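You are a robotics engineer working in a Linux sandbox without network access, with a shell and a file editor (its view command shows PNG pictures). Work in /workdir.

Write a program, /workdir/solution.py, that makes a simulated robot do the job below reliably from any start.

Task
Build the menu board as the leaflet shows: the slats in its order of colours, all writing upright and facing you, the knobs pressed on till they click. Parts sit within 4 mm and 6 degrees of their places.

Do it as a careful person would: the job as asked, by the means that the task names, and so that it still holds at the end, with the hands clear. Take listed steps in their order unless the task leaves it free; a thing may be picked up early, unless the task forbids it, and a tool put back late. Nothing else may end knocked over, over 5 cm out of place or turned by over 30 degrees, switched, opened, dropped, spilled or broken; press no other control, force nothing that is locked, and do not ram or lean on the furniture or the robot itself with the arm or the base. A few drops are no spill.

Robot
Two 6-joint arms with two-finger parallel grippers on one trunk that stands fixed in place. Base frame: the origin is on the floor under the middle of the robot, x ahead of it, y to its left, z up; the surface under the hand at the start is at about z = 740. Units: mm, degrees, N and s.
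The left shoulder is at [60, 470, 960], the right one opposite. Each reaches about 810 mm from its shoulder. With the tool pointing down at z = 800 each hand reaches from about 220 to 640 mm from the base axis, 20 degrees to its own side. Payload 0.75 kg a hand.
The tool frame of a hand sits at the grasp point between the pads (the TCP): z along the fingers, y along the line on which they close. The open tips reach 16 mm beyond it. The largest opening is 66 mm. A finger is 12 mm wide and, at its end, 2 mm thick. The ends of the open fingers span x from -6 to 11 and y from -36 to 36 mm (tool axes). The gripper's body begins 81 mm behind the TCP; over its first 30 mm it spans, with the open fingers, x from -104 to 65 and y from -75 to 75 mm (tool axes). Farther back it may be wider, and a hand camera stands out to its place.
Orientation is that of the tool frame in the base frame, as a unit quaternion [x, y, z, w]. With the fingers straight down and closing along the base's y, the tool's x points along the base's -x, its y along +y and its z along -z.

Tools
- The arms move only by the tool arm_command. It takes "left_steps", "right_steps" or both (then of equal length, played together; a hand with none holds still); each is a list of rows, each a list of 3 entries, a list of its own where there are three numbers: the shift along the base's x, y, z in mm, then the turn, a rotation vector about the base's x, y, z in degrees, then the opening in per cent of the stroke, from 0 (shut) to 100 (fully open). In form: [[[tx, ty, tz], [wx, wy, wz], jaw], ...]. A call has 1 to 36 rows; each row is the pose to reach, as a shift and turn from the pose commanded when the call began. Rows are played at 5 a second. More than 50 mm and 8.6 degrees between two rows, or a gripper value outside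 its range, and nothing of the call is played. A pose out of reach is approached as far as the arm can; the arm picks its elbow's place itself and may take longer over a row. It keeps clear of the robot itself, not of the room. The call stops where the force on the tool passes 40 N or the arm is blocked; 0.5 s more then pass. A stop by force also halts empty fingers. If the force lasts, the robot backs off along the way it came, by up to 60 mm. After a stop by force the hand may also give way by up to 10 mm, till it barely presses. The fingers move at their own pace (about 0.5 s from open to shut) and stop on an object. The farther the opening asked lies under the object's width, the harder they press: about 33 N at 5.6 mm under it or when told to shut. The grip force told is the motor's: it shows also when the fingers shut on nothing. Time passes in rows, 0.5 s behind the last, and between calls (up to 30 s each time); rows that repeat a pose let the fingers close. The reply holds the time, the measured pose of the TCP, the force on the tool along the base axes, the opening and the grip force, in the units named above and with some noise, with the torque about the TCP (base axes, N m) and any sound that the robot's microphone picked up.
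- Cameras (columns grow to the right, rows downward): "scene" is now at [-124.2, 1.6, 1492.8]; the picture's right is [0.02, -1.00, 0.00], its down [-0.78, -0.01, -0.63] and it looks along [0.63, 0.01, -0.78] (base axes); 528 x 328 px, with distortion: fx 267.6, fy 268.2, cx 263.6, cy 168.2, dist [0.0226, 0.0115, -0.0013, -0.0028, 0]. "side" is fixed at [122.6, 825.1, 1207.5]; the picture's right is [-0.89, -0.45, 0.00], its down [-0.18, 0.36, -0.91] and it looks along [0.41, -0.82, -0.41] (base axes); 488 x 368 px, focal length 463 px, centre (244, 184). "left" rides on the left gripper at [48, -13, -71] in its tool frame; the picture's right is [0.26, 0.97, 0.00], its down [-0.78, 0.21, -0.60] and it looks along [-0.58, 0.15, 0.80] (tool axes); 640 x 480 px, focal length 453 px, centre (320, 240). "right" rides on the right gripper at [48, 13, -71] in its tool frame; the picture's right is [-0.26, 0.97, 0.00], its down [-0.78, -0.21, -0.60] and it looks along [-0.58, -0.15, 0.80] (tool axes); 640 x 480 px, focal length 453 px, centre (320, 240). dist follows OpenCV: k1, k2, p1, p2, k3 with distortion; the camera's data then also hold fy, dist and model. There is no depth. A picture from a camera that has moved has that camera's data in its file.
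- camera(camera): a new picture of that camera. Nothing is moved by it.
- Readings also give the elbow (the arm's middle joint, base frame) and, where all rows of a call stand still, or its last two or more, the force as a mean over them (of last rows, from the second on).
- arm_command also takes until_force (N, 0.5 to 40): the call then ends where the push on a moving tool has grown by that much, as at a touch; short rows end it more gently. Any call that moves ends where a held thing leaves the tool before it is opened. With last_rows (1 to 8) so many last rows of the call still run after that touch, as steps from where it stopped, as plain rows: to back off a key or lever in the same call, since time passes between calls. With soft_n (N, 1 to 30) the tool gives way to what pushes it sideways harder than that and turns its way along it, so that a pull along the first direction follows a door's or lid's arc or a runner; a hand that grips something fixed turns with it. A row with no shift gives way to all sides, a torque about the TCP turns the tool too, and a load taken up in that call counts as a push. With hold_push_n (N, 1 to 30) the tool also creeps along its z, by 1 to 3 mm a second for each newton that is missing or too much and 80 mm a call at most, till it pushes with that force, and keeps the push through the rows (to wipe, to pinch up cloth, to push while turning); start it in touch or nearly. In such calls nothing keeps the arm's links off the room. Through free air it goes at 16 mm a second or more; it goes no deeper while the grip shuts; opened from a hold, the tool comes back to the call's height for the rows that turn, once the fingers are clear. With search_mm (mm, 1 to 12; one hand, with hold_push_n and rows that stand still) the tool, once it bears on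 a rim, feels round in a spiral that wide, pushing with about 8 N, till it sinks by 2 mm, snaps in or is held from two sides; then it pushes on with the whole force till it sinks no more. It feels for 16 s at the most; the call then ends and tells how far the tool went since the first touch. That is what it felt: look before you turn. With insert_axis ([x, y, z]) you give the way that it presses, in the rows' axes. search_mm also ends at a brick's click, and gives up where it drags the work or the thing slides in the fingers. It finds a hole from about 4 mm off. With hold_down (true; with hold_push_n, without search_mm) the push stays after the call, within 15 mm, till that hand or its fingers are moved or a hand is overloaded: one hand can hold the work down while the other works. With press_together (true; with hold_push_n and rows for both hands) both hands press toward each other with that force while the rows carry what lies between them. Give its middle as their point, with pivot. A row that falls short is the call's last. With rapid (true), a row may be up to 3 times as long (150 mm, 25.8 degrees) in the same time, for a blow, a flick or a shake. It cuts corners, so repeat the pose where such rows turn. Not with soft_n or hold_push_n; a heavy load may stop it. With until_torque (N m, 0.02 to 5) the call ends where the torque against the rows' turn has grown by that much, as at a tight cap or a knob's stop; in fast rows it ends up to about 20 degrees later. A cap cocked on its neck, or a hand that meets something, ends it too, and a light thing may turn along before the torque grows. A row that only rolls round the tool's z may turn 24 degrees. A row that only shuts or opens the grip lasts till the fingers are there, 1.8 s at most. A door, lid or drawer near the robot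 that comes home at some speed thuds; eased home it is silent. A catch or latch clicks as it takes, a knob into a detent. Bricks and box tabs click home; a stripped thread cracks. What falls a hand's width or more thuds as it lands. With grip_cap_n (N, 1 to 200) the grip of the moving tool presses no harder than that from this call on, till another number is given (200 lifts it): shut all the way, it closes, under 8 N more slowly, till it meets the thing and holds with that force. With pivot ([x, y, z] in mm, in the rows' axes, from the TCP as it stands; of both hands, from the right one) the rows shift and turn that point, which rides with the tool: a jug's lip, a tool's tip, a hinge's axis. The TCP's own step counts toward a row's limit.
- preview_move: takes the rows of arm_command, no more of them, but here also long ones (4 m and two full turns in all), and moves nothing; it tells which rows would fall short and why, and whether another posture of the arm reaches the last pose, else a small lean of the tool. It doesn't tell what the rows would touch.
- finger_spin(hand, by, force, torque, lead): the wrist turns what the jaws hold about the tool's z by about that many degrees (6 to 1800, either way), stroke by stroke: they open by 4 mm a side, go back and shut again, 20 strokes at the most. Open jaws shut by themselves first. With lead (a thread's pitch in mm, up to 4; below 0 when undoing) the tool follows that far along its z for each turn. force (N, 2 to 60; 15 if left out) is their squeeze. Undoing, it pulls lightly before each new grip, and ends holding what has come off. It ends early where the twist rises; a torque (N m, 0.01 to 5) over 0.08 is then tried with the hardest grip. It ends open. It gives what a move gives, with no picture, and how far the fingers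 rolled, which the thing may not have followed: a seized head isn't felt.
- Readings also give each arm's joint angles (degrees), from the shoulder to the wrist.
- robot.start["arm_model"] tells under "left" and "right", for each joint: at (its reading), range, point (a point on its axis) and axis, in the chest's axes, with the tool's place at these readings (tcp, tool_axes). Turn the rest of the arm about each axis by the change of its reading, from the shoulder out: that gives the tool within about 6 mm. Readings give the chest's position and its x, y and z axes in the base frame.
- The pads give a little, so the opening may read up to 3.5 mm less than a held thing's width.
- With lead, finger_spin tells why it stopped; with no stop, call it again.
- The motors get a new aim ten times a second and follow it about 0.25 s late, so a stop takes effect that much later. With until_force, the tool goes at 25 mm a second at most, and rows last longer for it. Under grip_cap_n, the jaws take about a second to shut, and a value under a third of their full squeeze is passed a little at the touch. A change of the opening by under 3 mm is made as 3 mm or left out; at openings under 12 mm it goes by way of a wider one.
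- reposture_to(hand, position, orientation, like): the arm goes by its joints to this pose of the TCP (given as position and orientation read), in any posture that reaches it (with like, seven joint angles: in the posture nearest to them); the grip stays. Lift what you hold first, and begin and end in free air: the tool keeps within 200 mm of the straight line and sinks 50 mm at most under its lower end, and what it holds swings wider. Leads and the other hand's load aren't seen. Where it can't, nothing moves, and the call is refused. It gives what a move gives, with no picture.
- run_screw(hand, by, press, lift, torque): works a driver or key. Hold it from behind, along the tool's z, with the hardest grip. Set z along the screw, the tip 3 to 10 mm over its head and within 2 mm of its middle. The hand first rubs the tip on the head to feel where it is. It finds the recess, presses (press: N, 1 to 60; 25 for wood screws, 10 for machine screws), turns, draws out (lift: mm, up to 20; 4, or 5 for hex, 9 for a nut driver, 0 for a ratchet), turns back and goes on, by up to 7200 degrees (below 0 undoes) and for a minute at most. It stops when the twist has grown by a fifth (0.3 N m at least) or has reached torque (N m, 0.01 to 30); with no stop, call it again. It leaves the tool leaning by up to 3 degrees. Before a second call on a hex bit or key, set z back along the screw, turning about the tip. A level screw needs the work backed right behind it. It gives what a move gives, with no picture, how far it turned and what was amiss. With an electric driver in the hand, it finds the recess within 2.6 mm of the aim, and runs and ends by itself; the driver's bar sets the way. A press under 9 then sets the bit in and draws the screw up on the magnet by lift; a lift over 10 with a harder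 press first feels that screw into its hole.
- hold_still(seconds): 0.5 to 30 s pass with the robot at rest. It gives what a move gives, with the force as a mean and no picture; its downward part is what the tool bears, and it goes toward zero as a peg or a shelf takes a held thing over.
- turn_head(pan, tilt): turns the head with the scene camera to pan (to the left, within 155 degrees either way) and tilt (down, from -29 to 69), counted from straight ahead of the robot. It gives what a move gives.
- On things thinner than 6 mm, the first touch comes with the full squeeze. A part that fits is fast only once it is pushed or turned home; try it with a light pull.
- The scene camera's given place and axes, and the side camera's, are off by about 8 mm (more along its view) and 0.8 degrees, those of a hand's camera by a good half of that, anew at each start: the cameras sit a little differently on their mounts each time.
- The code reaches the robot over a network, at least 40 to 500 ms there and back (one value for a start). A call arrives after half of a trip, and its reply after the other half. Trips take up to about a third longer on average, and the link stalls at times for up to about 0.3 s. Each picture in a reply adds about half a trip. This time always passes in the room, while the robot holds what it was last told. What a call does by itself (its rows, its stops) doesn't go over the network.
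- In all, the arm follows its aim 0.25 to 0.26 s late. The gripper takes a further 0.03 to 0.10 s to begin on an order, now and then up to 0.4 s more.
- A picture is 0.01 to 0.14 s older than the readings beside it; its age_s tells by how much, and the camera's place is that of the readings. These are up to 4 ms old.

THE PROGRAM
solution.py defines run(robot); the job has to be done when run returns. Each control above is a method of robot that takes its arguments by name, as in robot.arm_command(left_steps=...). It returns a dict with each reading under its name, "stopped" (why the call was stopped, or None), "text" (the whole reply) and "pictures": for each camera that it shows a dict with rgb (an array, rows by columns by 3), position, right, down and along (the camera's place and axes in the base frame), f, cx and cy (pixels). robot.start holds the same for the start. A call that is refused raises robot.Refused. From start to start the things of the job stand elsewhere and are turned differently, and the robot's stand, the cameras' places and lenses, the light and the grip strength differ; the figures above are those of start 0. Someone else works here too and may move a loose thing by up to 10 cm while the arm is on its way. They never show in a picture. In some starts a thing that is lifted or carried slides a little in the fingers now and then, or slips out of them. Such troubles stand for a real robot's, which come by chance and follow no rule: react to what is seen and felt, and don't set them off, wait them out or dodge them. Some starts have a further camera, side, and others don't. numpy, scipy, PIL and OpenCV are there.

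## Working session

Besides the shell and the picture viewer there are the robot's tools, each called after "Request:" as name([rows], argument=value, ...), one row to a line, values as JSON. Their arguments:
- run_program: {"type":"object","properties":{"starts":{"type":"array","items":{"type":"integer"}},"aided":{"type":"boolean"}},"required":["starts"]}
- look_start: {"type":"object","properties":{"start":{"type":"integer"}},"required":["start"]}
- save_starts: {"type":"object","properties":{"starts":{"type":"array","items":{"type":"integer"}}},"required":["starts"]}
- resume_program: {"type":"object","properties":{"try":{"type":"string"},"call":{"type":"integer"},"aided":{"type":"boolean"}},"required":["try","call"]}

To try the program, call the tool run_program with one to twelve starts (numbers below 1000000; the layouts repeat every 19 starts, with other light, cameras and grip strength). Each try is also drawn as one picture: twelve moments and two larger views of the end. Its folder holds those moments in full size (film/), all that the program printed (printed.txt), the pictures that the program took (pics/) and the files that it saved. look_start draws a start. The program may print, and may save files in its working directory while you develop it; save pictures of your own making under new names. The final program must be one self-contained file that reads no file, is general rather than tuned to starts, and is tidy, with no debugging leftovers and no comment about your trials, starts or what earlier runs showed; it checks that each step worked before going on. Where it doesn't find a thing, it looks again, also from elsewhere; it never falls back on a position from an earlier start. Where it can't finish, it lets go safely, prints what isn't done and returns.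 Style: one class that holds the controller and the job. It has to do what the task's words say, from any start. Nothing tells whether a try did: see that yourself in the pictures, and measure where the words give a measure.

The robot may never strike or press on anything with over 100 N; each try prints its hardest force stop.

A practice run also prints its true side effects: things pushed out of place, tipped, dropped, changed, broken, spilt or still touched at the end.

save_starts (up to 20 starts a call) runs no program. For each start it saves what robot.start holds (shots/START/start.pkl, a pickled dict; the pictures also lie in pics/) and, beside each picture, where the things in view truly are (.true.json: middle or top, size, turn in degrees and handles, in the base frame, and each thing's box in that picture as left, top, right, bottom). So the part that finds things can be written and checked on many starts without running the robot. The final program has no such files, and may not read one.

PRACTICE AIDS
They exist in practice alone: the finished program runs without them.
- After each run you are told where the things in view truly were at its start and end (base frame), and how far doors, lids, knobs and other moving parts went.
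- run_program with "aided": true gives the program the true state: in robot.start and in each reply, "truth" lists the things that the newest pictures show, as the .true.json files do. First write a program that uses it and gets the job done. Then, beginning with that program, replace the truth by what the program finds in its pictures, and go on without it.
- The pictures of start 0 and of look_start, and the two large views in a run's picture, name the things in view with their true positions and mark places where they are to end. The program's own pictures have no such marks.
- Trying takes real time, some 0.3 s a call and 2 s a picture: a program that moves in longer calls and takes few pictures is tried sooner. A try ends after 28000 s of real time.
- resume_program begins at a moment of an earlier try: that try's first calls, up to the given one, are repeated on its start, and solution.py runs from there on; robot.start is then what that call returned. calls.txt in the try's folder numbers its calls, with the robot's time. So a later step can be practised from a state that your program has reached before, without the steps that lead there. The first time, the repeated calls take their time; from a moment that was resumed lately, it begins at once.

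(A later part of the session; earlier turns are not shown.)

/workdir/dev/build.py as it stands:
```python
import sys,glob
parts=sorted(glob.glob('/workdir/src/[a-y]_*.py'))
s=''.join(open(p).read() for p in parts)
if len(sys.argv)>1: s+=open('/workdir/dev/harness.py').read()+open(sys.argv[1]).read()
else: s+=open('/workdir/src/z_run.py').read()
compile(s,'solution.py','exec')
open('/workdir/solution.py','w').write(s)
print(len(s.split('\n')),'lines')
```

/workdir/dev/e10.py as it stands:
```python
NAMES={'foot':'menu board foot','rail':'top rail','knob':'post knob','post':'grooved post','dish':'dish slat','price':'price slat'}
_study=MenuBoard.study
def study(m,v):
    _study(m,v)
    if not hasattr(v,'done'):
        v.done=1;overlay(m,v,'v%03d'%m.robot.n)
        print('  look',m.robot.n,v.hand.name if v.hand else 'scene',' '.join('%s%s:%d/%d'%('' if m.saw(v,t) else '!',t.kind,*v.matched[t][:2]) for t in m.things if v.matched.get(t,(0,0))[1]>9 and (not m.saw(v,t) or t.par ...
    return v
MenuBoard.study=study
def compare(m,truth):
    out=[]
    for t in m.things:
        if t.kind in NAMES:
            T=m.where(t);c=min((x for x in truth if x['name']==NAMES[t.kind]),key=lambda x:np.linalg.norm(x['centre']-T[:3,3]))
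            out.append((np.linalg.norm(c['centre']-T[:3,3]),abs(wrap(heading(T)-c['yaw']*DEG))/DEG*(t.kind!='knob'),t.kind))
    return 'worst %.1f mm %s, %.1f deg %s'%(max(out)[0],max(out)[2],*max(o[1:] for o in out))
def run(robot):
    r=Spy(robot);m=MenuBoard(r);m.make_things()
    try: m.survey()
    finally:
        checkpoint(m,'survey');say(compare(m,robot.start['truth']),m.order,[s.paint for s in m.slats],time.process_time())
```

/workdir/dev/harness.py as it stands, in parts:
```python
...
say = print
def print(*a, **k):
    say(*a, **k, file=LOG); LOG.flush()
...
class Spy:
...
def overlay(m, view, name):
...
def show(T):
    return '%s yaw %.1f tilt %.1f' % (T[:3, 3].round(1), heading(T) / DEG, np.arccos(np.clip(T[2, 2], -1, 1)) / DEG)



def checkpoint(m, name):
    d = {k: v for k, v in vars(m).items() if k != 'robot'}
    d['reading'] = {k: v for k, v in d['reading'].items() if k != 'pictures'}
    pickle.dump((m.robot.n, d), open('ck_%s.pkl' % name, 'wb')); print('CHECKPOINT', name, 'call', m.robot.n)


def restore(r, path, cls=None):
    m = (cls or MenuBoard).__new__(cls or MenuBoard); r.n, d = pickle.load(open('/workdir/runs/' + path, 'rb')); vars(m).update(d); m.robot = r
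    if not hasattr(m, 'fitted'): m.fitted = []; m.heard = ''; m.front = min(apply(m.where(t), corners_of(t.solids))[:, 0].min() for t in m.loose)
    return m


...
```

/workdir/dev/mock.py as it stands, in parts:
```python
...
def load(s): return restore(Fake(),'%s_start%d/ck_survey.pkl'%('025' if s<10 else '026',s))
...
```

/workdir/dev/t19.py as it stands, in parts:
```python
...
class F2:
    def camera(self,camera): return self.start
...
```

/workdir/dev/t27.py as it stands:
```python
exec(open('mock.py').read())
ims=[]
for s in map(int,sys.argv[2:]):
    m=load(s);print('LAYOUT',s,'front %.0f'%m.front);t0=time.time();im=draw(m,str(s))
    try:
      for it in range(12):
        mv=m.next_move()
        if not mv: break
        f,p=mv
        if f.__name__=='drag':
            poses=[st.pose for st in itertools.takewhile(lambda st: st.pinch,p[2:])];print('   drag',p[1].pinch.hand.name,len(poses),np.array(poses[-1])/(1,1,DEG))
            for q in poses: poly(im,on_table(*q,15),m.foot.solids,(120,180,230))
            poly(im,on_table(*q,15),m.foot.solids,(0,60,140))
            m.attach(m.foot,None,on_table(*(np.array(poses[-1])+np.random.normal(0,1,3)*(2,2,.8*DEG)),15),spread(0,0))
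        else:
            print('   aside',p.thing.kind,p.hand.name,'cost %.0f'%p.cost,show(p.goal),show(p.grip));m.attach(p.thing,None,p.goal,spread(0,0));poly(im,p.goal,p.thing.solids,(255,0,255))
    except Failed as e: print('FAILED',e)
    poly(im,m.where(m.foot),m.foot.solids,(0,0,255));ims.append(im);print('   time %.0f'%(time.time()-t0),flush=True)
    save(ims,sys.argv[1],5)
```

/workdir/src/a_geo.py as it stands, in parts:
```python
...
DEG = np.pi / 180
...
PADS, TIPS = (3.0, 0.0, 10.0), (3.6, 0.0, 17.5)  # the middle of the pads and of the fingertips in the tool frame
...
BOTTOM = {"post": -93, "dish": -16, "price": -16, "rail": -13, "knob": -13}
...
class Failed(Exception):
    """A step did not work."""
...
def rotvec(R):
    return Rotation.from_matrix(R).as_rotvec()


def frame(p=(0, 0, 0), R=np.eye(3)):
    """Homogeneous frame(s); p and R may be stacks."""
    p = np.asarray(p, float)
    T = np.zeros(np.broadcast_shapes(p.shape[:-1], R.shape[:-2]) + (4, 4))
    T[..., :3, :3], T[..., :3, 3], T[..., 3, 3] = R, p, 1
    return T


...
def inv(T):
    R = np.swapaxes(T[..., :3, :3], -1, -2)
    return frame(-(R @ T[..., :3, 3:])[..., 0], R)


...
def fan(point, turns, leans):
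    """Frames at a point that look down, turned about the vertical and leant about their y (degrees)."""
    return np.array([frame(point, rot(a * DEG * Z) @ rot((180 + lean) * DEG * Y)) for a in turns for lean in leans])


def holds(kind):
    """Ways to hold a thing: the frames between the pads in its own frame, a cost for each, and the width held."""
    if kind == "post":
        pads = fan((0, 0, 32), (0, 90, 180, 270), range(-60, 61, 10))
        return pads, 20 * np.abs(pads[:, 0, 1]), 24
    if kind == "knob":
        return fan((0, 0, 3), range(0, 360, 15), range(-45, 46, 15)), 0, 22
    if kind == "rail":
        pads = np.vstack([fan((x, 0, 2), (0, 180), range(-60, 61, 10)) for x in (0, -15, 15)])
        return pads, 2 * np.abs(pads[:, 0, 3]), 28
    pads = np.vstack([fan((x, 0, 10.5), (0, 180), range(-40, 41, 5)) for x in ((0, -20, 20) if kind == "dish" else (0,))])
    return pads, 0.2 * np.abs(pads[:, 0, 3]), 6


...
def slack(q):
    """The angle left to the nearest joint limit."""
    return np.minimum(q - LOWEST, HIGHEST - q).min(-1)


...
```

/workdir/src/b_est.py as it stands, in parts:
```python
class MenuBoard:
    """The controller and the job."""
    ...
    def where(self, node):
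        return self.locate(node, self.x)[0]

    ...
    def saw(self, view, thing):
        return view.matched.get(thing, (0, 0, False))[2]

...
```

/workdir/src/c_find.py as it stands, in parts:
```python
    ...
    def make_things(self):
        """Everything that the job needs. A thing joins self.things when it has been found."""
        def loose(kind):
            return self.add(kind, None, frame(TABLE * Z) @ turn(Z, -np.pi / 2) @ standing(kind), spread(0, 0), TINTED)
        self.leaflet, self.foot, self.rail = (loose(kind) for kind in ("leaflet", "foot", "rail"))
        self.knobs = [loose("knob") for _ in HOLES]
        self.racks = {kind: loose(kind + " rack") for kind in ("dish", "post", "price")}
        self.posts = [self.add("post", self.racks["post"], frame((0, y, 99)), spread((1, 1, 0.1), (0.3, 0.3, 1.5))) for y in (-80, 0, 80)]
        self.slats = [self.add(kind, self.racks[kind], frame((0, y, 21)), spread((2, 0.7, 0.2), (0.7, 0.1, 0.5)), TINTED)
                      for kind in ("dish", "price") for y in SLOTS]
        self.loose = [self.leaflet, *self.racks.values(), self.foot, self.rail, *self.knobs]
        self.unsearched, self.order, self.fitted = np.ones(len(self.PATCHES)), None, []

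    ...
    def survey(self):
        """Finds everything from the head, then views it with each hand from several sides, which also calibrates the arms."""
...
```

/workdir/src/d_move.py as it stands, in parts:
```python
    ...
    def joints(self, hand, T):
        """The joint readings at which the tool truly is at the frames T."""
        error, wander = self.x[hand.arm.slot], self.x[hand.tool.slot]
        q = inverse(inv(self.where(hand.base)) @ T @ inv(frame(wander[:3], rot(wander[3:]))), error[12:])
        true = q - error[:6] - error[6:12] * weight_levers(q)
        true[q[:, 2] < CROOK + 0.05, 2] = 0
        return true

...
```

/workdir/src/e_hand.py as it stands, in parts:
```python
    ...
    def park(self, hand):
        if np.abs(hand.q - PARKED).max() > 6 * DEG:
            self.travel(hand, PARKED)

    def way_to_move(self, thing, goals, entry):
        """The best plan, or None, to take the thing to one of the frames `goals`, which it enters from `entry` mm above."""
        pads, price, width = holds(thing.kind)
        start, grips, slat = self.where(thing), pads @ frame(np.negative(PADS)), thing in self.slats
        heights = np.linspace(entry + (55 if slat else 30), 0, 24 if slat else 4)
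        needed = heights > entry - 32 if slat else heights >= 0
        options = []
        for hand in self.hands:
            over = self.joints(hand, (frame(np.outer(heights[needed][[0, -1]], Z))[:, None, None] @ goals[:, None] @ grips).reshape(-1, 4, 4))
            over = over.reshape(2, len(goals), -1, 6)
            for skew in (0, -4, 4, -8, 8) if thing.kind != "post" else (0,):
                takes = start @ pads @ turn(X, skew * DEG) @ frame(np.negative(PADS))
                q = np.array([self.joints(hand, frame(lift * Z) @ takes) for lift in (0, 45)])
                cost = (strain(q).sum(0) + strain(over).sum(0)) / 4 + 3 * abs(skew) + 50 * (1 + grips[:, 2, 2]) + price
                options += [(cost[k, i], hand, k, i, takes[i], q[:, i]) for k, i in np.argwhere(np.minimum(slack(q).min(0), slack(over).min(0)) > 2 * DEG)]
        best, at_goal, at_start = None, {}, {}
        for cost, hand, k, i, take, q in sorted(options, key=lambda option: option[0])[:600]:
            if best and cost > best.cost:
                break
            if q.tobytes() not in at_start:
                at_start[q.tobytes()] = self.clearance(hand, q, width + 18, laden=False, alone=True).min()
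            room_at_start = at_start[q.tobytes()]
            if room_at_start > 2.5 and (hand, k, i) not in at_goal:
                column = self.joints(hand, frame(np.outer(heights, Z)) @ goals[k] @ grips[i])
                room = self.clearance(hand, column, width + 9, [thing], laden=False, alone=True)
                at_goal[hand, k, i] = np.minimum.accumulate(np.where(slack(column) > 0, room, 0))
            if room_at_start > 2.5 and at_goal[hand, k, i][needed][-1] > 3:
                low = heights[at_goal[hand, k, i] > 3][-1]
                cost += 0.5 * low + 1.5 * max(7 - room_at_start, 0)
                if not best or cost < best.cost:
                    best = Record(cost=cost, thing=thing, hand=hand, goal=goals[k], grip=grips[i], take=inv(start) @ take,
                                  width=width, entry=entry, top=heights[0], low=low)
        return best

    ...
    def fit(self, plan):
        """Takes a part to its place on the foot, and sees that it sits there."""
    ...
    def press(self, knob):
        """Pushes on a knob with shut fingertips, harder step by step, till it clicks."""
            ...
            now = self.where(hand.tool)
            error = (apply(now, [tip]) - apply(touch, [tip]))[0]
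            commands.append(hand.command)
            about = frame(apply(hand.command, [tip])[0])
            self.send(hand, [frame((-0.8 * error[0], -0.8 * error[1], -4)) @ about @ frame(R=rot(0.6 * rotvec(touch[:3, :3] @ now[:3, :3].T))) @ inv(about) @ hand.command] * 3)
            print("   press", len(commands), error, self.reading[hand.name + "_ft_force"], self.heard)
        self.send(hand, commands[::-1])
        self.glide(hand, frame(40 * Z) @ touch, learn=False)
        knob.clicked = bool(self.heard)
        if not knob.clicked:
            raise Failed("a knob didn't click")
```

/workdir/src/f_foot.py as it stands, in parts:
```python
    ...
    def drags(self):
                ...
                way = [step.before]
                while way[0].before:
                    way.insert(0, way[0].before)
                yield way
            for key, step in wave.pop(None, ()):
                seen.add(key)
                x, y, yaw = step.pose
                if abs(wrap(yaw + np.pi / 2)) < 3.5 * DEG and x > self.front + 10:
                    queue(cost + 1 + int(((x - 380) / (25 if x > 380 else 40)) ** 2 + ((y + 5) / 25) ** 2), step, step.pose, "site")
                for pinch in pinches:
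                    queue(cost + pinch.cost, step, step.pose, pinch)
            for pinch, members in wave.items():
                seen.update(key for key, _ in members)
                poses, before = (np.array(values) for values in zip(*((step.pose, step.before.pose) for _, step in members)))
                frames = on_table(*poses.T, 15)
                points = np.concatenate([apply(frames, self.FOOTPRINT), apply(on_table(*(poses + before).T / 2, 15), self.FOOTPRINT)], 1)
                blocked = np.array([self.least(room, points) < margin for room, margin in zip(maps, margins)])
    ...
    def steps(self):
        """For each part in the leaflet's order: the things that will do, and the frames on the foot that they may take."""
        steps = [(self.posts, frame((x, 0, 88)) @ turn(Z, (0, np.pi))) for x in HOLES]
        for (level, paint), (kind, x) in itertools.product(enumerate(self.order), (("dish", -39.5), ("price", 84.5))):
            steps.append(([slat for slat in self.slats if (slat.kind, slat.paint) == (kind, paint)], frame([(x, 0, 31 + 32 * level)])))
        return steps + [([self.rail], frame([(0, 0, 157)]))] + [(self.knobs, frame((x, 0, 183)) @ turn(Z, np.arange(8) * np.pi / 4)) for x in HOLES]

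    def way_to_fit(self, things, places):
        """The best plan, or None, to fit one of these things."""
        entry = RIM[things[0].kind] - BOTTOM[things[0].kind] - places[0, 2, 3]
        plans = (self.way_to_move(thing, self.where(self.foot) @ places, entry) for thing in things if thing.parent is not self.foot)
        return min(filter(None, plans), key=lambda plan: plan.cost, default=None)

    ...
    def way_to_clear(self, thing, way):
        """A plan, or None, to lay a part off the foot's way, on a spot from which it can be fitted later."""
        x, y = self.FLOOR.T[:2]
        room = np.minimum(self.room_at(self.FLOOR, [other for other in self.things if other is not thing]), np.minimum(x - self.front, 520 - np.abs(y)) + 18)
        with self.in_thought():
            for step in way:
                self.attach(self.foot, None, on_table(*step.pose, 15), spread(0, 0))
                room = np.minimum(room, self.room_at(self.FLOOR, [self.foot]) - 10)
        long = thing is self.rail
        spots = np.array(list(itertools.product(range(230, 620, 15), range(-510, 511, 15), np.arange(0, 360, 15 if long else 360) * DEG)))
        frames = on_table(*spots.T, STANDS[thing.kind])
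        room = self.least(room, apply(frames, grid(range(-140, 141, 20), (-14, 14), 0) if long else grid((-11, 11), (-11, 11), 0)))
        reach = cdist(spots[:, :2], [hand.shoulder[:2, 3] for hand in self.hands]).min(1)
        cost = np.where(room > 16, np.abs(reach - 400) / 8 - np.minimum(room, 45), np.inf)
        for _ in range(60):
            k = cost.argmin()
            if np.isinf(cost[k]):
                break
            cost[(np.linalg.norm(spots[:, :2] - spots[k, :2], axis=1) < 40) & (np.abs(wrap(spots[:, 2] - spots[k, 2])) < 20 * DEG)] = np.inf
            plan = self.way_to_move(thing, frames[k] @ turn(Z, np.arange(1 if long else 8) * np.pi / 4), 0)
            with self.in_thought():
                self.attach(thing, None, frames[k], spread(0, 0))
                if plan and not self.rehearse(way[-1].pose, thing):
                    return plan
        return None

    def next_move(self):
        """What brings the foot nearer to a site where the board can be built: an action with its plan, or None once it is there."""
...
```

```bash
cd /workdir; python3 - <<'E'
p='src/a_geo.py';s=open(p).read()
s=s.replace('''        pads = np.vstack([fan((x, 0, 2), (0, 180), range(-60, 61, 10)) for x in (0, -15, 15)])
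        return pads, 2 * np.abs(pads[:, 0, 3]), 28''','''        pads = np.vstack([fan((x, 0, z), (0, 180), range(-60, 61, 10)) for x in (0, -15, 15) for z in (2, 6)])
        return pads, 2 * np.abs(pads[:, 0, 3]) + 2 * (pads[:, 2, 3] - 2), 28''')
open(p,'w').write(s)
p='src/e_hand.py';s=open(p).read()
s=s.replace('''    def way_to_move(self, thing, goals, entry):
        """The best plan, or None, to take the thing to one of the frames `goals`, which it enters from `entry` mm above."""''','''    def way_to_move(self, thing, goals, entry, spare):
        """The best plan, or None, to take the thing to one of the frames `goals`, which it enters from `entry` mm above,
        with `spare` mm of room and as many degrees left to the joints."""''')
s=s.replace('''for skew in (0, -4, 4, -8, 8) if thing.kind != "post" else (0,):''','''for skew in {"post": [0], "rail": range(-16, 17, 4)}.get(thing.kind, range(-8, 9, 4)):''')
s=s.replace("slack(over).min(0)) > 2 * DEG)]","slack(over).min(0)) > spare * DEG)]")
s=s.replace("room_at_start > 2.5 and (hand","room_at_start > spare and (hand").replace("room_at_start > 2.5 and at_goal[hand, k, i][needed][-1] > 3:","room_at_start > spare and at_goal[hand, k, i][needed][-1] > 3:")
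open(p,'w').write(s)
p='src/f_foot.py';s=open(p).read()
s=s.replace("((x - 380) / (25 if x > 380 else 40)) ** 2 + ((y + 5) / 25) ** 2","((x - 385) / (14 if x > 385 else 22)) ** 2 + (y / 20) ** 2")
s=s.replace("def way_to_fit(self, things, places):","def way_to_fit(self, things, places, spare=3.5):").replace("self.where(self.foot) @ places, entry)","self.where(self.foot) @ places, entry, spare)")
s=s.replace("np.arange(1 if long else 8) * np.pi / 4), 0)","np.arange(1 if long else 8) * np.pi / 4), 0, 2)")
open(p,'w').write(s)
E
cd dev; (timeout 570 python3 t27.py /tmp/a.png 0 1 2 3 4 5 6 7 8 9 > /tmp/o1 2>&1 & timeout 570 python3 t27.py /tmp/b.png 10 11 12 13 14 16 17 18 15 >/tmp/o2 2>&1; wait); cat /tmp/o1 /tmp/o2 | awk '/^  way/{n++; last=$0; next} {if(n>1) printf "   (%d ways)\n",n; n=0; print}' | cut -c1-110
```

```text
LAYOUT 0 front 299
   aside rail right cost 2 [ 470. -465.  753.] yaw 0.0 tilt 0.0 [ 1.2  0.  12.4] yaw 180.0 tilt 170.0
   aside knob left cost 2 [455. 435. 753.] yaw 90.0 tilt 0.0 [ 0.3  0.  13.4] yaw 180.0 tilt 165.0
   drag right 20 [ 433.47    4.2  -135.  ]
   drag left 3 [387.59  23.47 -90.  ]
   time 42
LAYOUT 1 front 222
   drag right 1 [ 485.53   -8.95 -105.  ]
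   drag left 1 [468.74  -2.38 -90.  ]
   time 17
LAYOUT 2 front 269
   aside knob left cost 20 [455. 450. 753.] yaw -135.0 tilt 0.0 [-8.9 -2.4  7.9] yaw 15.0 tilt 135.0
   aside knob right cost 0 [ 440. -330.  753.] yaw 0.0 tilt 0.0 [ 0.  3. 13.] yaw -90.0 tilt 180.0
   aside knob left cost 2 [530. 465. 753.] yaw 45.0 tilt 0.0 [-5.5  0.  11.9] yaw -0.0 tilt 165.0
   drag right 18 [468.09 -61.48 -45.  ]
   drag right 6 [396.09  -7.29 -90.  ]
   time 76
LAYOUT 3 front 269
   aside rail left cost 0 [455. 480. 753.] yaw 0.0 tilt 0.0 [ 3.  0. 12.] yaw 180.0 tilt 180.0
   drag left 12 [454.    24.21 -60.  ]
   drag left 1 [466.45  26.69 -75.  ]
   drag right 4 [ 402.36   12.03 -120.  ]
   drag left 2 [371.42  18.64 -90.  ]
   time 43
LAYOUT 4 front 290
   aside rail right cost 0 [ 470. -465.  753.] yaw 0.0 tilt 0.0 [ 3.  0. 12.] yaw 180.0 tilt 180.0
   aside knob left cost 0 [455. 420. 753.] yaw 0.0 tilt 0.0 [ 3.  0. 13.] yaw 180.0 tilt 180.0
   drag left 10 [416.91  13.53 195.  ]
   drag right 2 [ 431.53  -16.37 -135.  ]
   drag right 1 [ 415.57  -38.48 -134.67]
   drag right 1 [ 397.77  -55.04 -135.37]
   drag left 4 [366.82 -16.39 -90.  ]
   time 84
LAYOUT 5 front 208
   aside rail right cost 0 [ 455. -420.  753.] yaw 0.0 tilt 0.0 [ 3.  0. 12.] yaw 180.0 tilt 180.0
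   drag left 14 [414.12  31.6  180.  ]
   drag right 3 [432.76 -16.02 225.  ]
   drag left 3 [386.58   4.31 -90.  ]
   time 45
LAYOUT 6 front 248
   drag left 12 [441.51  -6.5  -90.  ]
   time 11
LAYOUT 7 front 278
   aside rail left cost 0 [455. 465. 753.] yaw 0.0 tilt 0.0 [ 3.  0. 12.] yaw 180.0 tilt 180.0
   drag right 24 [394.97  14.86 -30.  ]
   drag left 2 [416.85  38.75 -60.  ]
   drag right 2 [380.7   28.84 -90.  ]
   time 45
LAYOUT 8 front 317
   drag right 7 [427.04  19.91 -90.  ]
   time 9
LAYOUT 9 front 238
   aside rail left cost 0 [455. 405. 753.] yaw 0.0 tilt 0.0 [ 3.  0. 12.] yaw 180.0 tilt 180.0
   aside knob left cost 0 [455. 480. 753.] yaw 0.0 tilt 0.0 [-0. -3. 13.] yaw 90.0 tilt 180.0
   drag right 21 [423.75 -27.87 -45.  ]
   drag right 4 [370.5  -21.36 -90.  ]
   time 90
LAYOUT 10 front 308
   aside rail left cost 2 [485. 480. 753.] yaw 0.0 tilt 0.0 [ 4.7  0.  11.3] yaw 180.0 tilt 170.0
   drag right 5 [ 488.4   -41.85 -210.  ]
   drag left 14 [409.19  20.22 210.  ]
   drag left 6 [348.08   4.33 -90.  ]
   time 60
LAYOUT 11 front 211
   drag right 2 [453.91  15.83 -90.  ]
   time 11
LAYOUT 12 front 230
   aside rail left cost 0 [455. 420. 753.] yaw 165.0 tilt 0.0 [-3.  0. 12.] yaw -0.0 tilt 180.0
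   drag right 13 [427.58 -39.37 -30.  ]
   drag right 6 [369.55 -21.79 -90.  ]
   time 33
LAYOUT 13 front 239
   drag right 2 [ 482.71   59.27 -135.  ]
   (3 ways)
   drag left 5 [425.74  56.01 -75.  ]
   drag right 1 [407.37  54.09 -90.  ]
   time 35
LAYOUT 14 front 201
   drag left 1 [437.95   1.38 -90.  ]
   time 8
LAYOUT 16 front 276
   aside rail left cost 0 [455. 450. 753.] yaw 0.0 tilt 0.0 [ 3.  0. 12.] yaw 180.0 tilt 180.0
   drag left 13 [383.49  65.66 -45.  ]
   drag right 4 [333.72  22.23 -90.  ]
   time 32
LAYOUT 17 front 290
   aside rail left cost 0 [455. 480. 753.] yaw 0.0 tilt 0.0 [ 3.  0. 12.] yaw 180.0 tilt 180.0
   aside knob right cost 0 [ 455. -420.  753.] yaw 0.0 tilt 0.0 [ 3.  0. 13.] yaw 180.0 tilt 180.0
   drag left 24 [401.57  26.66 210.  ]
   drag left 6 [325.87  12.9  -90.  ]
   time 124
LAYOUT 18 front 241
   aside knob left cost 23 [455. 450. 753.] yaw -135.0 tilt 0.0 [-4.3 -2.5 12.2] yaw -150.0 tilt 135.0
   aside rail right cost 1 [ 605. -225.  753.] yaw 75.0 tilt 0.0 [-4.7  0.  11.3] yaw -0.0 tilt 170.0
   drag right 14 [397.54   3.41 -30.  ]
   drag right 6 [351.16 -22.18 -90.  ]
   time 60
LAYOUT 15 front 226
   (2 ways)
   aside knob right cost 7 [260. 180. 753.] yaw 90.0 tilt 0.0 [-7.6  0.  10.2] yaw -0.0 tilt 150.0
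   (2 ways)
   drag right 10 [284.24 -43.29 -90.  ]
   aside rail right cost 71 [ 380. -225.  753.] yaw 45.0 tilt 0.0 [-6.2  0.  14.4] yaw -0.0 tilt 160.0
   time 60
```

```bash
cd /workdir; python3 - <<'E'
p='src/f_foot.py';s=open(p).read()
s=s.replace("np.abs(reach - 400) / 8 - np.minimum(room, 45), np.inf)","np.abs(reach - 400) / 8 + far / 30 - np.minimum(room, 45), np.inf)")
s=s.replace("        cost = np.where(room > 16,","        far = np.linalg.norm(spots[:, :2] - self.where(thing)[:2, 3], axis=1)\n        cost = np.where(room > 16,")
s+='''
    def advance(self):
        """Does the next thing that the job needs; tells whether there was one."""
        move = None if self.fitted else self.next_move()
        if move:
            move[0](move[1])
        elif self.fitted and self.fitted[-1] in self.knobs and self.fitted[-1] not in self.clicked:
            self.press(self.fitted[-1])
        elif len(self.fitted) < len(self.steps()):
            things, places = self.steps()[len(self.fitted)]
            plan = self.way_to_fit(things, places, 1)
            if not plan:
                raise Failed(f"no way to fit the {things[0].kind}")
            self.fit(plan)
        else:
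            return False
        return True
'''
open(p,'w').write(s)
p='src/e_hand.py';s=open(p).read()
s=s.replace('''        knob.clicked = bool(self.heard)
        if not knob.clicked:
            raise Failed("a knob didn't click")
''','''        if not self.heard:
            raise Failed("a knob didn't click")
        self.clicked.append(knob)
''');open(p,'w').write(s)
p='src/c_find.py';s=open(p).read()
s=s.replace("self.unsearched, self.order, self.fitted = np.ones(len(self.PATCHES)), None, []","self.unsearched, self.order, self.fitted, self.clicked = np.ones(len(self.PATCHES)), None, [], []");open(p,'w').write(s)
p='dev/harness.py';s=open(p).read()
s=s.replace("m.fitted = []; ","m.fitted = []; m.clicked = []; ")
s+='''

NAMES={'foot':'menu board foot','rail':'top rail','knob':'post knob','post':'grooved post','dish':'dish slat','price':'price slat'}
def truth(m, t):
    T = m.where(t); c = [x for x in m.robot.truth if x['name'] == NAMES.get(t.kind)]
    if not c: return '(no truth)'
    c = min(c, key=lambda x: np.linalg.norm(x['centre'] - T[:3, 3])); return 'true %s yaw %.0f tilt %.0f' % (np.array(c['centre']), c['yaw'], c['tilt'])
def wrap_method(name):
    def deco(f):
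        old = getattr(MenuBoard, name); setattr(MenuBoard, name, lambda m, *a, **k: f(old, m, *a, **k))
    return deco
def instrument():
    @wrap_method('study')
    def _(old, m, v):
        old(m, v)
        if not hasattr(v, 'done'): v.done = 1
        overlay(m, v, 'v%04d' % m.robot.n)
        bad = ' '.join('!%s:%d/%d' % (t.kind, *v.matched[t][:2]) for t in m.things if v.matched.get(t, (0, 0))[1] > 14 and not m.saw(v, t))
        if bad: print('    look', m.robot.n, v.hand.name if v.hand else 'scene', bad)
        return v
    @wrap_method('feel_way')
    def _(old, m, h, goal, entry, aside):
        n = m.robot.n; ok = old(m, h, goal, entry, aside); b = frame(BOTTOM[h.load.kind] * Z)
        print('   feel', m.robot.n, ok, 'steps', m.robot.n - n, aside, (inv(goal @ b) @ m.where(h.load) @ b)[:3, 3] - (0, 0, entry), m.reading[h.name + '_ft_force']); return ok
    @wrap_method('check_load')
    def _(old, m, h):
        t = h.load; a = inv(m.where(h.tool)) @ m.where(t); old(m, h); d = frame(np.negative(PADS)) @ inv(m.where(h.tool)) @ m.where(t) @ inv(a) @ frame(PADS)
        if np.linalg.norm(d[:3, 3]) > 1.5 or np.linalg.norm(rotvec(d[:3, :3])) > 2 * DEG: print('   SLID', m.robot.n, t.kind, d[:3, 3], rotvec(d[:3, :3]) / DEG, 'gap', h.gap)
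    def step(old, m, p):
        t = p.thing if isinstance(p, Record) else m.foot
        print(old.__name__.upper(), t.kind, 'call', m.robot.n, 't %.0f' % m.reading['t'], *((p.hand.name, 'cost %.0f low %.0f' % (p.cost, p.low), 'grip', show(p.grip)) if hasattr(p, 'hand') else ()))
        try: old(m, p)
        finally: print('   est', show(m.where(t)), truth(m, t), '| foot', show(m.where(m.foot)), truth(m, m.foot))
    for name in ('fit', 'lay_aside', 'drag'): wrap_method(name)(step)
    @wrap_method('press')
    def _(old, m, t):
        print('PRESS call', m.robot.n); old(m, t)
    @wrap_method('advance')
    def _(old, m):
        checkpoint(m, '%04d' % m.robot.n); return old(m)
'''
s=s.replace("; print('CHECKPOINT', name, 'call', m.robot.n)","")
s=s.replace("def run_placeholder","")
open(p,'w').write(s)
E
cat > dev/e12.py <<'E'
def run(robot):
    instrument();r=Spy(robot);m=MenuBoard(r);m.make_things()
    try:
        m.survey()
        while m.advance(): pass
        for h in m.hands: m.park(h)
        say('DONE')
    except Failed as e:
        say('FAILED',e,'at call',r.n,'fitted',len(m.fitted));print('FAILED',e);checkpoint(m,'fail')
        for c in('left','right'): r.camera(camera=c)
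    r.camera(camera='scene')
E
python3 dev/build.py dev/e12.py
```

```text
1618 lines
```

Request:
run_program(starts=[0,2,8,14,15,17], aided=true)

```text
start 0: the program ran to its end; ended at 1009 s after 575 calls; force stops 0; side effects: none; picture: runs/027_start0/film.png
truly, at the start (base frame, mm): menu board foot middle [556.0, -10.0, 755.0], turned -134.0 degrees; grooved post middle [346.0, -315.0, 839.0], turned -98.0 degrees; grooved post middle [425.0, -326.0, 839.0], turned -98.0 degrees; grooved post middle [505.0, -337.0, 839.0], turned -98.0 degrees; dish slat middle [458.0, 287.0, 761.0], turned -101.0 degrees; dish slat middle [340.0, 311.0, 761.0], turned -101.0 degrees; dish slat middle [517.0, 276.0, 761.0], turned -101.0 degrees; dish slat middle [399.0, 299.0, 761.0], turned -101.0 degrees; price slat middle [474.0, -229.0, 761.0], turned -95.0 degrees; price slat middle [593.0, -240.0, 761.0], turned -95.0 degrees; price slat middle [414.0, -224.0, 761.0], turned -95.0 degrees; price slat middle [534.0, -234.0, 761.0], turned -95.0 degrees; top rail middle [372.0, 30.0, 753.0], turned 95.0 degrees; post knob middle [658.0, -353.0, 753.0], turned -168.0 degrees; post knob middle [308.0, -64.0, 753.0], turned 155.0 degrees; post knob middle [309.0, -170.0, 753.0], turned -25.0 degrees
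truly, at the end (base frame, mm): menu board foot middle [416.0, -14.0, 755.0], turned -90.0 degrees; grooved post middle [416.0, 110.0, 843.0], turned 91.0 degrees; grooved post middle [416.0, -59.0, 843.0], turned -90.0 degrees; grooved post middle [416.0, -138.0, 843.0], turned -90.0 degrees; dish slat middle [416.0, 25.0, 786.0], turned -90.0 degrees; dish slat middle [416.0, 24.0, 818.0], turned -90.0 degrees; dish slat middle [416.0, 24.0, 849.0], turned -90.0 degrees; dish slat middle [416.0, 25.0, 881.0], turned -90.0 degrees; price slat middle [416.0, -99.0, 786.0], turned -90.0 degrees; price slat middle [416.0, -99.0, 818.0], turned -90.0 degrees; price slat middle [416.0, -98.0, 849.0], turned -90.0 degrees; price slat middle [417.0, -99.0, 881.0], turned -90.0 degrees; top rail middle [474.0, 458.0, 753.0], turned 0.0 degrees; post knob middle [658.0, -353.0, 753.0], turned -168.0 degrees; post knob middle [447.0, -423.0, 753.0], turned -105.0 degrees; post knob middle [309.0, -170.0, 753.0], turned -25.0 degrees
FAILED the left arm was stopped: stopped in row 5 (left hand): the held thing left the tool; the commanded pose is now the measured one at call 572 fitted 11

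start 2: the program ran to its end; ended at 254 s after 96 calls; force stops 0; side effects: menu knob2 is still touched; picture: runs/027_start2/film.png
truly, at the start (base frame, mm): menu board foot middle [567.0, -58.0, 755.0], turned 65.0 degrees; grooved post middle [452.0, -409.0, 839.0], turned -95.0 degrees; grooved post middle [531.0, -415.0, 839.0], turned -95.0 degrees; grooved post middle [611.0, -422.0, 839.0], turned -95.0 degrees; dish slat middle [489.0, 313.0, 761.0], turned -75.0 degrees; dish slat middle [374.0, 282.0, 761.0], turned -75.0 degrees; dish slat middle [547.0, 329.0, 761.0], turned -75.0 degrees; dish slat middle [432.0, 297.0, 761.0], turned -75.0 degrees; price slat middle [554.0, -287.0, 761.0], turned -103.0 degrees; price slat middle [672.0, -313.0, 761.0], turned -103.0 degrees; price slat middle [496.0, -274.0, 761.0], turned -103.0 degrees; price slat middle [613.0, -300.0, 761.0], turned -103.0 degrees; top rail middle [285.0, 106.0, 753.0], turned 92.0 degrees; post knob middle [370.0, -65.0, 753.0], turned 42.0 degrees; post knob middle [383.0, -145.0, 753.0], turned -6.0 degrees; post knob middle [433.0, -101.0, 753.0], turned -163.0 degrees
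truly, at the end (base frame, mm): menu board foot middle [567.0, -58.0, 755.0], turned 65.0 degrees; grooved post middle [452.0, -409.0, 839.0], turned -95.0 degrees; grooved post middle [531.0, -415.0, 839.0], turned -95.0 degrees; grooved post middle [611.0, -422.0, 839.0], turned -95.0 degrees; dish slat middle [489.0, 313.0, 761.0], turned -75.0 degrees; dish slat middle [374.0, 282.0, 761.0], turned -75.0 degrees; dish slat middle [547.0, 329.0, 761.0], turned -75.0 degrees; dish slat middle [432.0, 297.0, 761.0], turned -75.0 degrees; price slat middle [554.0, -287.0, 761.0], turned -103.0 degrees; price slat middle [672.0, -313.0, 761.0], turned -103.0 degrees; price slat middle [496.0, -274.0, 761.0], turned -103.0 degrees; price slat middle [613.0, -300.0, 761.0], turned -103.0 degrees; top rail middle [285.0, 106.0, 753.0], turned 92.0 degrees; post knob middle [370.0, -65.0, 753.0], turned 42.0 degrees; post knob middle [436.0, -332.0, 753.0], turned 88.0 degrees; post knob middle [450.0, 443.0, 792.0], turned -23.0 degrees
FAILED the knob isn't seen in the hand at call 93 fitted 0

start 8: the program ran to its end; ended at 507 s after 289 calls; force stops 0; side effects: none; picture: runs/027_start8/film.png
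truly, at the start (base frame, mm): menu board foot middle [480.0, -45.0, 755.0], turned -70.0 degrees; grooved post middle [495.0, -397.0, 839.0], turned -79.0 degrees; grooved post middle [574.0, -382.0, 839.0], turned -79.0 degrees; grooved post middle [652.0, -367.0, 839.0], turned -79.0 degrees; dish slat middle [611.0, 308.0, 761.0], turned -66.0 degrees; dish slat middle [501.0, 260.0, 761.0], turned -66.0 degrees; dish slat middle [666.0, 333.0, 761.0], turned -66.0 degrees; dish slat middle [556.0, 284.0, 761.0], turned -66.0 degrees; price slat middle [431.0, -255.0, 761.0], turned -89.0 degrees; price slat middle [551.0, -254.0, 761.0], turned -89.0 degrees; price slat middle [371.0, -256.0, 761.0], turned -89.0 degrees; price slat middle [491.0, -254.0, 761.0], turned -89.0 degrees; top rail middle [336.0, -18.0, 753.0], turned 88.0 degrees; post knob middle [345.0, -346.0, 753.0], turned -127.0 degrees; post knob middle [367.0, -392.0, 753.0], turned -92.0 degrees; post knob middle [403.0, -488.0, 753.0], turned -1.0 degrees
truly, at the end (base frame, mm): menu board foot middle [438.0, 20.0, 755.0], turned -89.0 degrees; grooved post middle [436.0, 145.0, 843.0], turned -89.0 degrees; grooved post middle [439.0, -25.0, 843.0], turned -91.0 degrees; grooved post middle [440.0, -103.0, 843.0], turned -89.0 degrees; dish slat middle [438.0, 59.0, 786.0], turned -89.0 degrees; dish slat middle [438.0, 61.0, 818.0], turned -89.0 degrees; dish slat middle [665.0, 333.0, 761.0], turned -66.0 degrees; dish slat middle [555.0, 284.0, 761.0], turned -66.0 degrees; price slat middle [439.0, -65.0, 786.0], turned -89.0 degrees; price slat middle [553.0, -256.0, 761.0], turned -90.0 degrees; price slat middle [373.0, -255.0, 761.0], turned -90.0 degrees; price slat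 middle [493.0, -256.0, 761.0], turned -90.0 degrees; top rail middle [336.0, -18.0, 753.0], turned 88.0 degrees; post knob middle [345.0, -346.0, 753.0], turned -127.0 degrees; post knob middle [367.0, -392.0, 753.0], turned -92.0 degrees; post knob middle [403.0, -488.0, 753.0], turned -1.0 degrees
FAILED the dish doesn't sit in its place at call 286 fitted 5

start 14: the program ran to its end; ended at 681 s after 362 calls; force stops 0; side effects: none; picture: runs/027_start14/film.png
truly, at the start (base frame, mm): menu board foot middle [442.0, -4.0, 755.0], turned -95.0 degrees; grooved post middle [274.0, -356.0, 839.0], turned -88.0 degrees; grooved post middle [354.0, -352.0, 839.0], turned -88.0 degrees; grooved post middle [434.0, -349.0, 839.0], turned -88.0 degrees; dish slat middle [377.0, 276.0, 761.0], turned -73.0 degrees; dish slat middle [263.0, 241.0, 761.0], turned -73.0 degrees; dish slat middle [435.0, 293.0, 761.0], turned -73.0 degrees; dish slat middle [320.0, 258.0, 761.0], turned -73.0 degrees; price slat middle [380.0, -242.0, 761.0], turned -82.0 degrees; price slat middle [499.0, -226.0, 761.0], turned -82.0 degrees; price slat middle [321.0, -250.0, 761.0], turned -82.0 degrees; price slat middle [440.0, -234.0, 761.0], turned -82.0 degrees; top rail middle [238.0, -58.0, 753.0], turned 80.0 degrees; post knob middle [379.0, -456.0, 753.0], turned -68.0 degrees; post knob middle [345.0, -103.0, 753.0], turned -130.0 degrees; post knob middle [289.0, -486.0, 753.0], turned -34.0 degrees
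truly, at the end (base frame, mm): menu board foot middle [436.0, -3.0, 755.0], turned -91.0 degrees; grooved post middle [433.0, -127.0, 843.0], turned -92.0 degrees; grooved post middle [439.0, 121.0, 843.0], turned -91.0 degrees; grooved post middle [435.0, -49.0, 843.0], turned 89.0 degrees; dish slat middle [437.0, 36.0, 786.0], turned -91.0 degrees; dish slat middle [438.0, 35.0, 818.0], turned -91.0 degrees; dish slat middle [437.0, 36.0, 849.0], turned -91.0 degrees; dish slat middle [318.0, 258.0, 761.0], turned -73.0 degrees; price slat middle [434.0, -88.0, 786.0], turned -92.0 degrees; price slat middle [435.0, -87.0, 818.0], turned -91.0 degrees; price slat middle [317.0, -251.0, 761.0], turned -82.0 degrees; price slat middle [436.0, -235.0, 761.0], turned -82.0 degrees; top rail middle [238.0, -58.0, 753.0], turned 80.0 degrees; post knob middle [379.0, -456.0, 753.0], turned -68.0 degrees; post knob middle [345.0, -103.0, 753.0], turned -130.0 degrees; post knob middle [289.0, -486.0, 753.0], turned -34.0 degrees
FAILED the dish doesn't sit in its place at call 359 fitted 7

start 15: the program ran to its end; ended at 858 s after 447 calls; force stops 0; side effects: none; picture: runs/027_start15/film.png
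truly, at the start (base frame, mm): menu board foot middle [379.0, -63.0, 755.0], turned -7.0 degrees; grooved post middle [360.0, -480.0, 839.0], turned -87.0 degrees; grooved post middle [440.0, -477.0, 839.0], turned -87.0 degrees; grooved post middle [520.0, -473.0, 839.0], turned -87.0 degrees; dish slat middle [469.0, 167.0, 761.0], turned -91.0 degrees; dish slat middle [349.0, 169.0, 761.0], turned -91.0 degrees; dish slat middle [529.0, 165.0, 761.0], turned -91.0 degrees; dish slat middle [409.0, 168.0, 761.0], turned -91.0 degrees; price slat middle [437.0, -347.0, 761.0], turned -82.0 degrees; price slat middle [556.0, -329.0, 761.0], turned -82.0 degrees; price slat middle [378.0, -356.0, 761.0], turned -82.0 degrees; price slat middle [496.0, -338.0, 761.0], turned -82.0 degrees; top rail middle [613.0, -117.0, 753.0], turned 100.0 degrees; post knob middle [452.0, -257.0, 753.0], turned -145.0 degrees; post knob middle [325.0, -261.0, 753.0], turned 51.0 degrees; post knob middle [261.0, -477.0, 753.0], turned 155.0 degrees
truly, at the end (base frame, mm): menu board foot middle [289.0, -49.0, 755.0], turned -91.0 degrees; grooved post middle [291.0, 75.0, 843.0], turned 89.0 degrees; grooved post middle [288.0, -95.0, 843.0], turned -92.0 degrees; grooved post middle [287.0, -173.0, 843.0], turned -91.0 degrees; dish slat middle [290.0, -10.0, 786.0], turned -91.0 degrees; dish slat middle [290.0, -10.0, 818.0], turned -91.0 degrees; dish slat middle [289.0, -11.0, 849.0], turned -91.0 degrees; dish slat middle [289.0, -11.0, 881.0], turned -91.0 degrees; price slat middle [287.0, -133.0, 786.0], turned -91.0 degrees; price slat middle [287.0, -134.0, 818.0], turned -91.0 degrees; price slat middle [287.0, -134.0, 849.0], turned -90.0 degrees; price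 slat middle [491.0, -340.0, 761.0], turned -82.0 degrees; top rail middle [613.0, -117.0, 753.0], turned 100.0 degrees; post knob middle [452.0, -257.0, 753.0], turned -145.0 degrees; post knob middle [290.0, -345.0, 753.0], turned -35.0 degrees; post knob middle [261.0, -477.0, 753.0], turned 155.0 degrees
FAILED the dish doesn't sit in its place at call 444 fitted 9

start 17: the program ran to its end; ended at 166 s after 63 calls; force stops 0; side effects: none; picture: runs/027_start17/film.png
truly, at the start (base frame, mm): menu board foot middle [524.0, 3.0, 755.0], turned 91.0 degrees; grooved post middle [341.0, -306.0, 839.0], turned -100.0 degrees; grooved post middle [420.0, -320.0, 839.0], turned -100.0 degrees; grooved post middle [499.0, -333.0, 839.0], turned -100.0 degrees; dish slat middle [460.0, 301.0, 761.0], turned -112.0 degrees; dish slat middle [349.0, 347.0, 761.0], turned -112.0 degrees; dish slat middle [515.0, 278.0, 761.0], turned -112.0 degrees; dish slat middle [404.0, 324.0, 761.0], turned -112.0 degrees; price slat middle [379.0, -216.0, 761.0], turned -87.0 degrees; price slat middle [499.0, -210.0, 761.0], turned -87.0 degrees; price slat middle [319.0, -218.0, 761.0], turned -87.0 degrees; price slat middle [439.0, -213.0, 761.0], turned -87.0 degrees; top rail middle [317.0, 28.0, 753.0], turned 91.0 degrees; post knob middle [553.0, -443.0, 753.0], turned -2.0 degrees; post knob middle [413.0, -3.0, 753.0], turned 51.0 degrees; post knob middle [412.0, -67.0, 753.0], turned 46.0 degrees
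truly, at the end (base frame, mm): menu board foot middle [524.0, 3.0, 755.0], turned 91.0 degrees; grooved post middle [341.0, -306.0, 839.0], turned -100.0 degrees; grooved post middle [420.0, -320.0, 839.0], turned -100.0 degrees; grooved post middle [499.0, -333.0, 839.0], turned -100.0 degrees; dish slat middle [460.0, 301.0, 761.0], turned -112.0 degrees; dish slat middle [349.0, 347.0, 761.0], turned -112.0 degrees; dish slat middle [515.0, 278.0, 761.0], turned -112.0 degrees; dish slat middle [404.0, 324.0, 761.0], turned -112.0 degrees; price slat middle [379.0, -216.0, 761.0], turned -87.0 degrees; price slat middle [499.0, -210.0, 761.0], turned -87.0 degrees; price slat middle [319.0, -218.0, 761.0], turned -87.0 degrees; price slat middle [439.0, -213.0, 761.0], turned -87.0 degrees; top rail middle [318.0, 30.0, 753.0], turned 91.0 degrees; post knob middle [553.0, -443.0, 753.0], turned -2.0 degrees; post knob middle [413.0, -3.0, 753.0], turned 51.0 degrees; post knob middle [412.0, -67.0, 753.0], turned 46.0 degrees
FAILED the left arm was stopped: stopped in row 5 (left hand): the held thing left the tool; the commanded pose is now the measured one at call 60 fitted 0
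```

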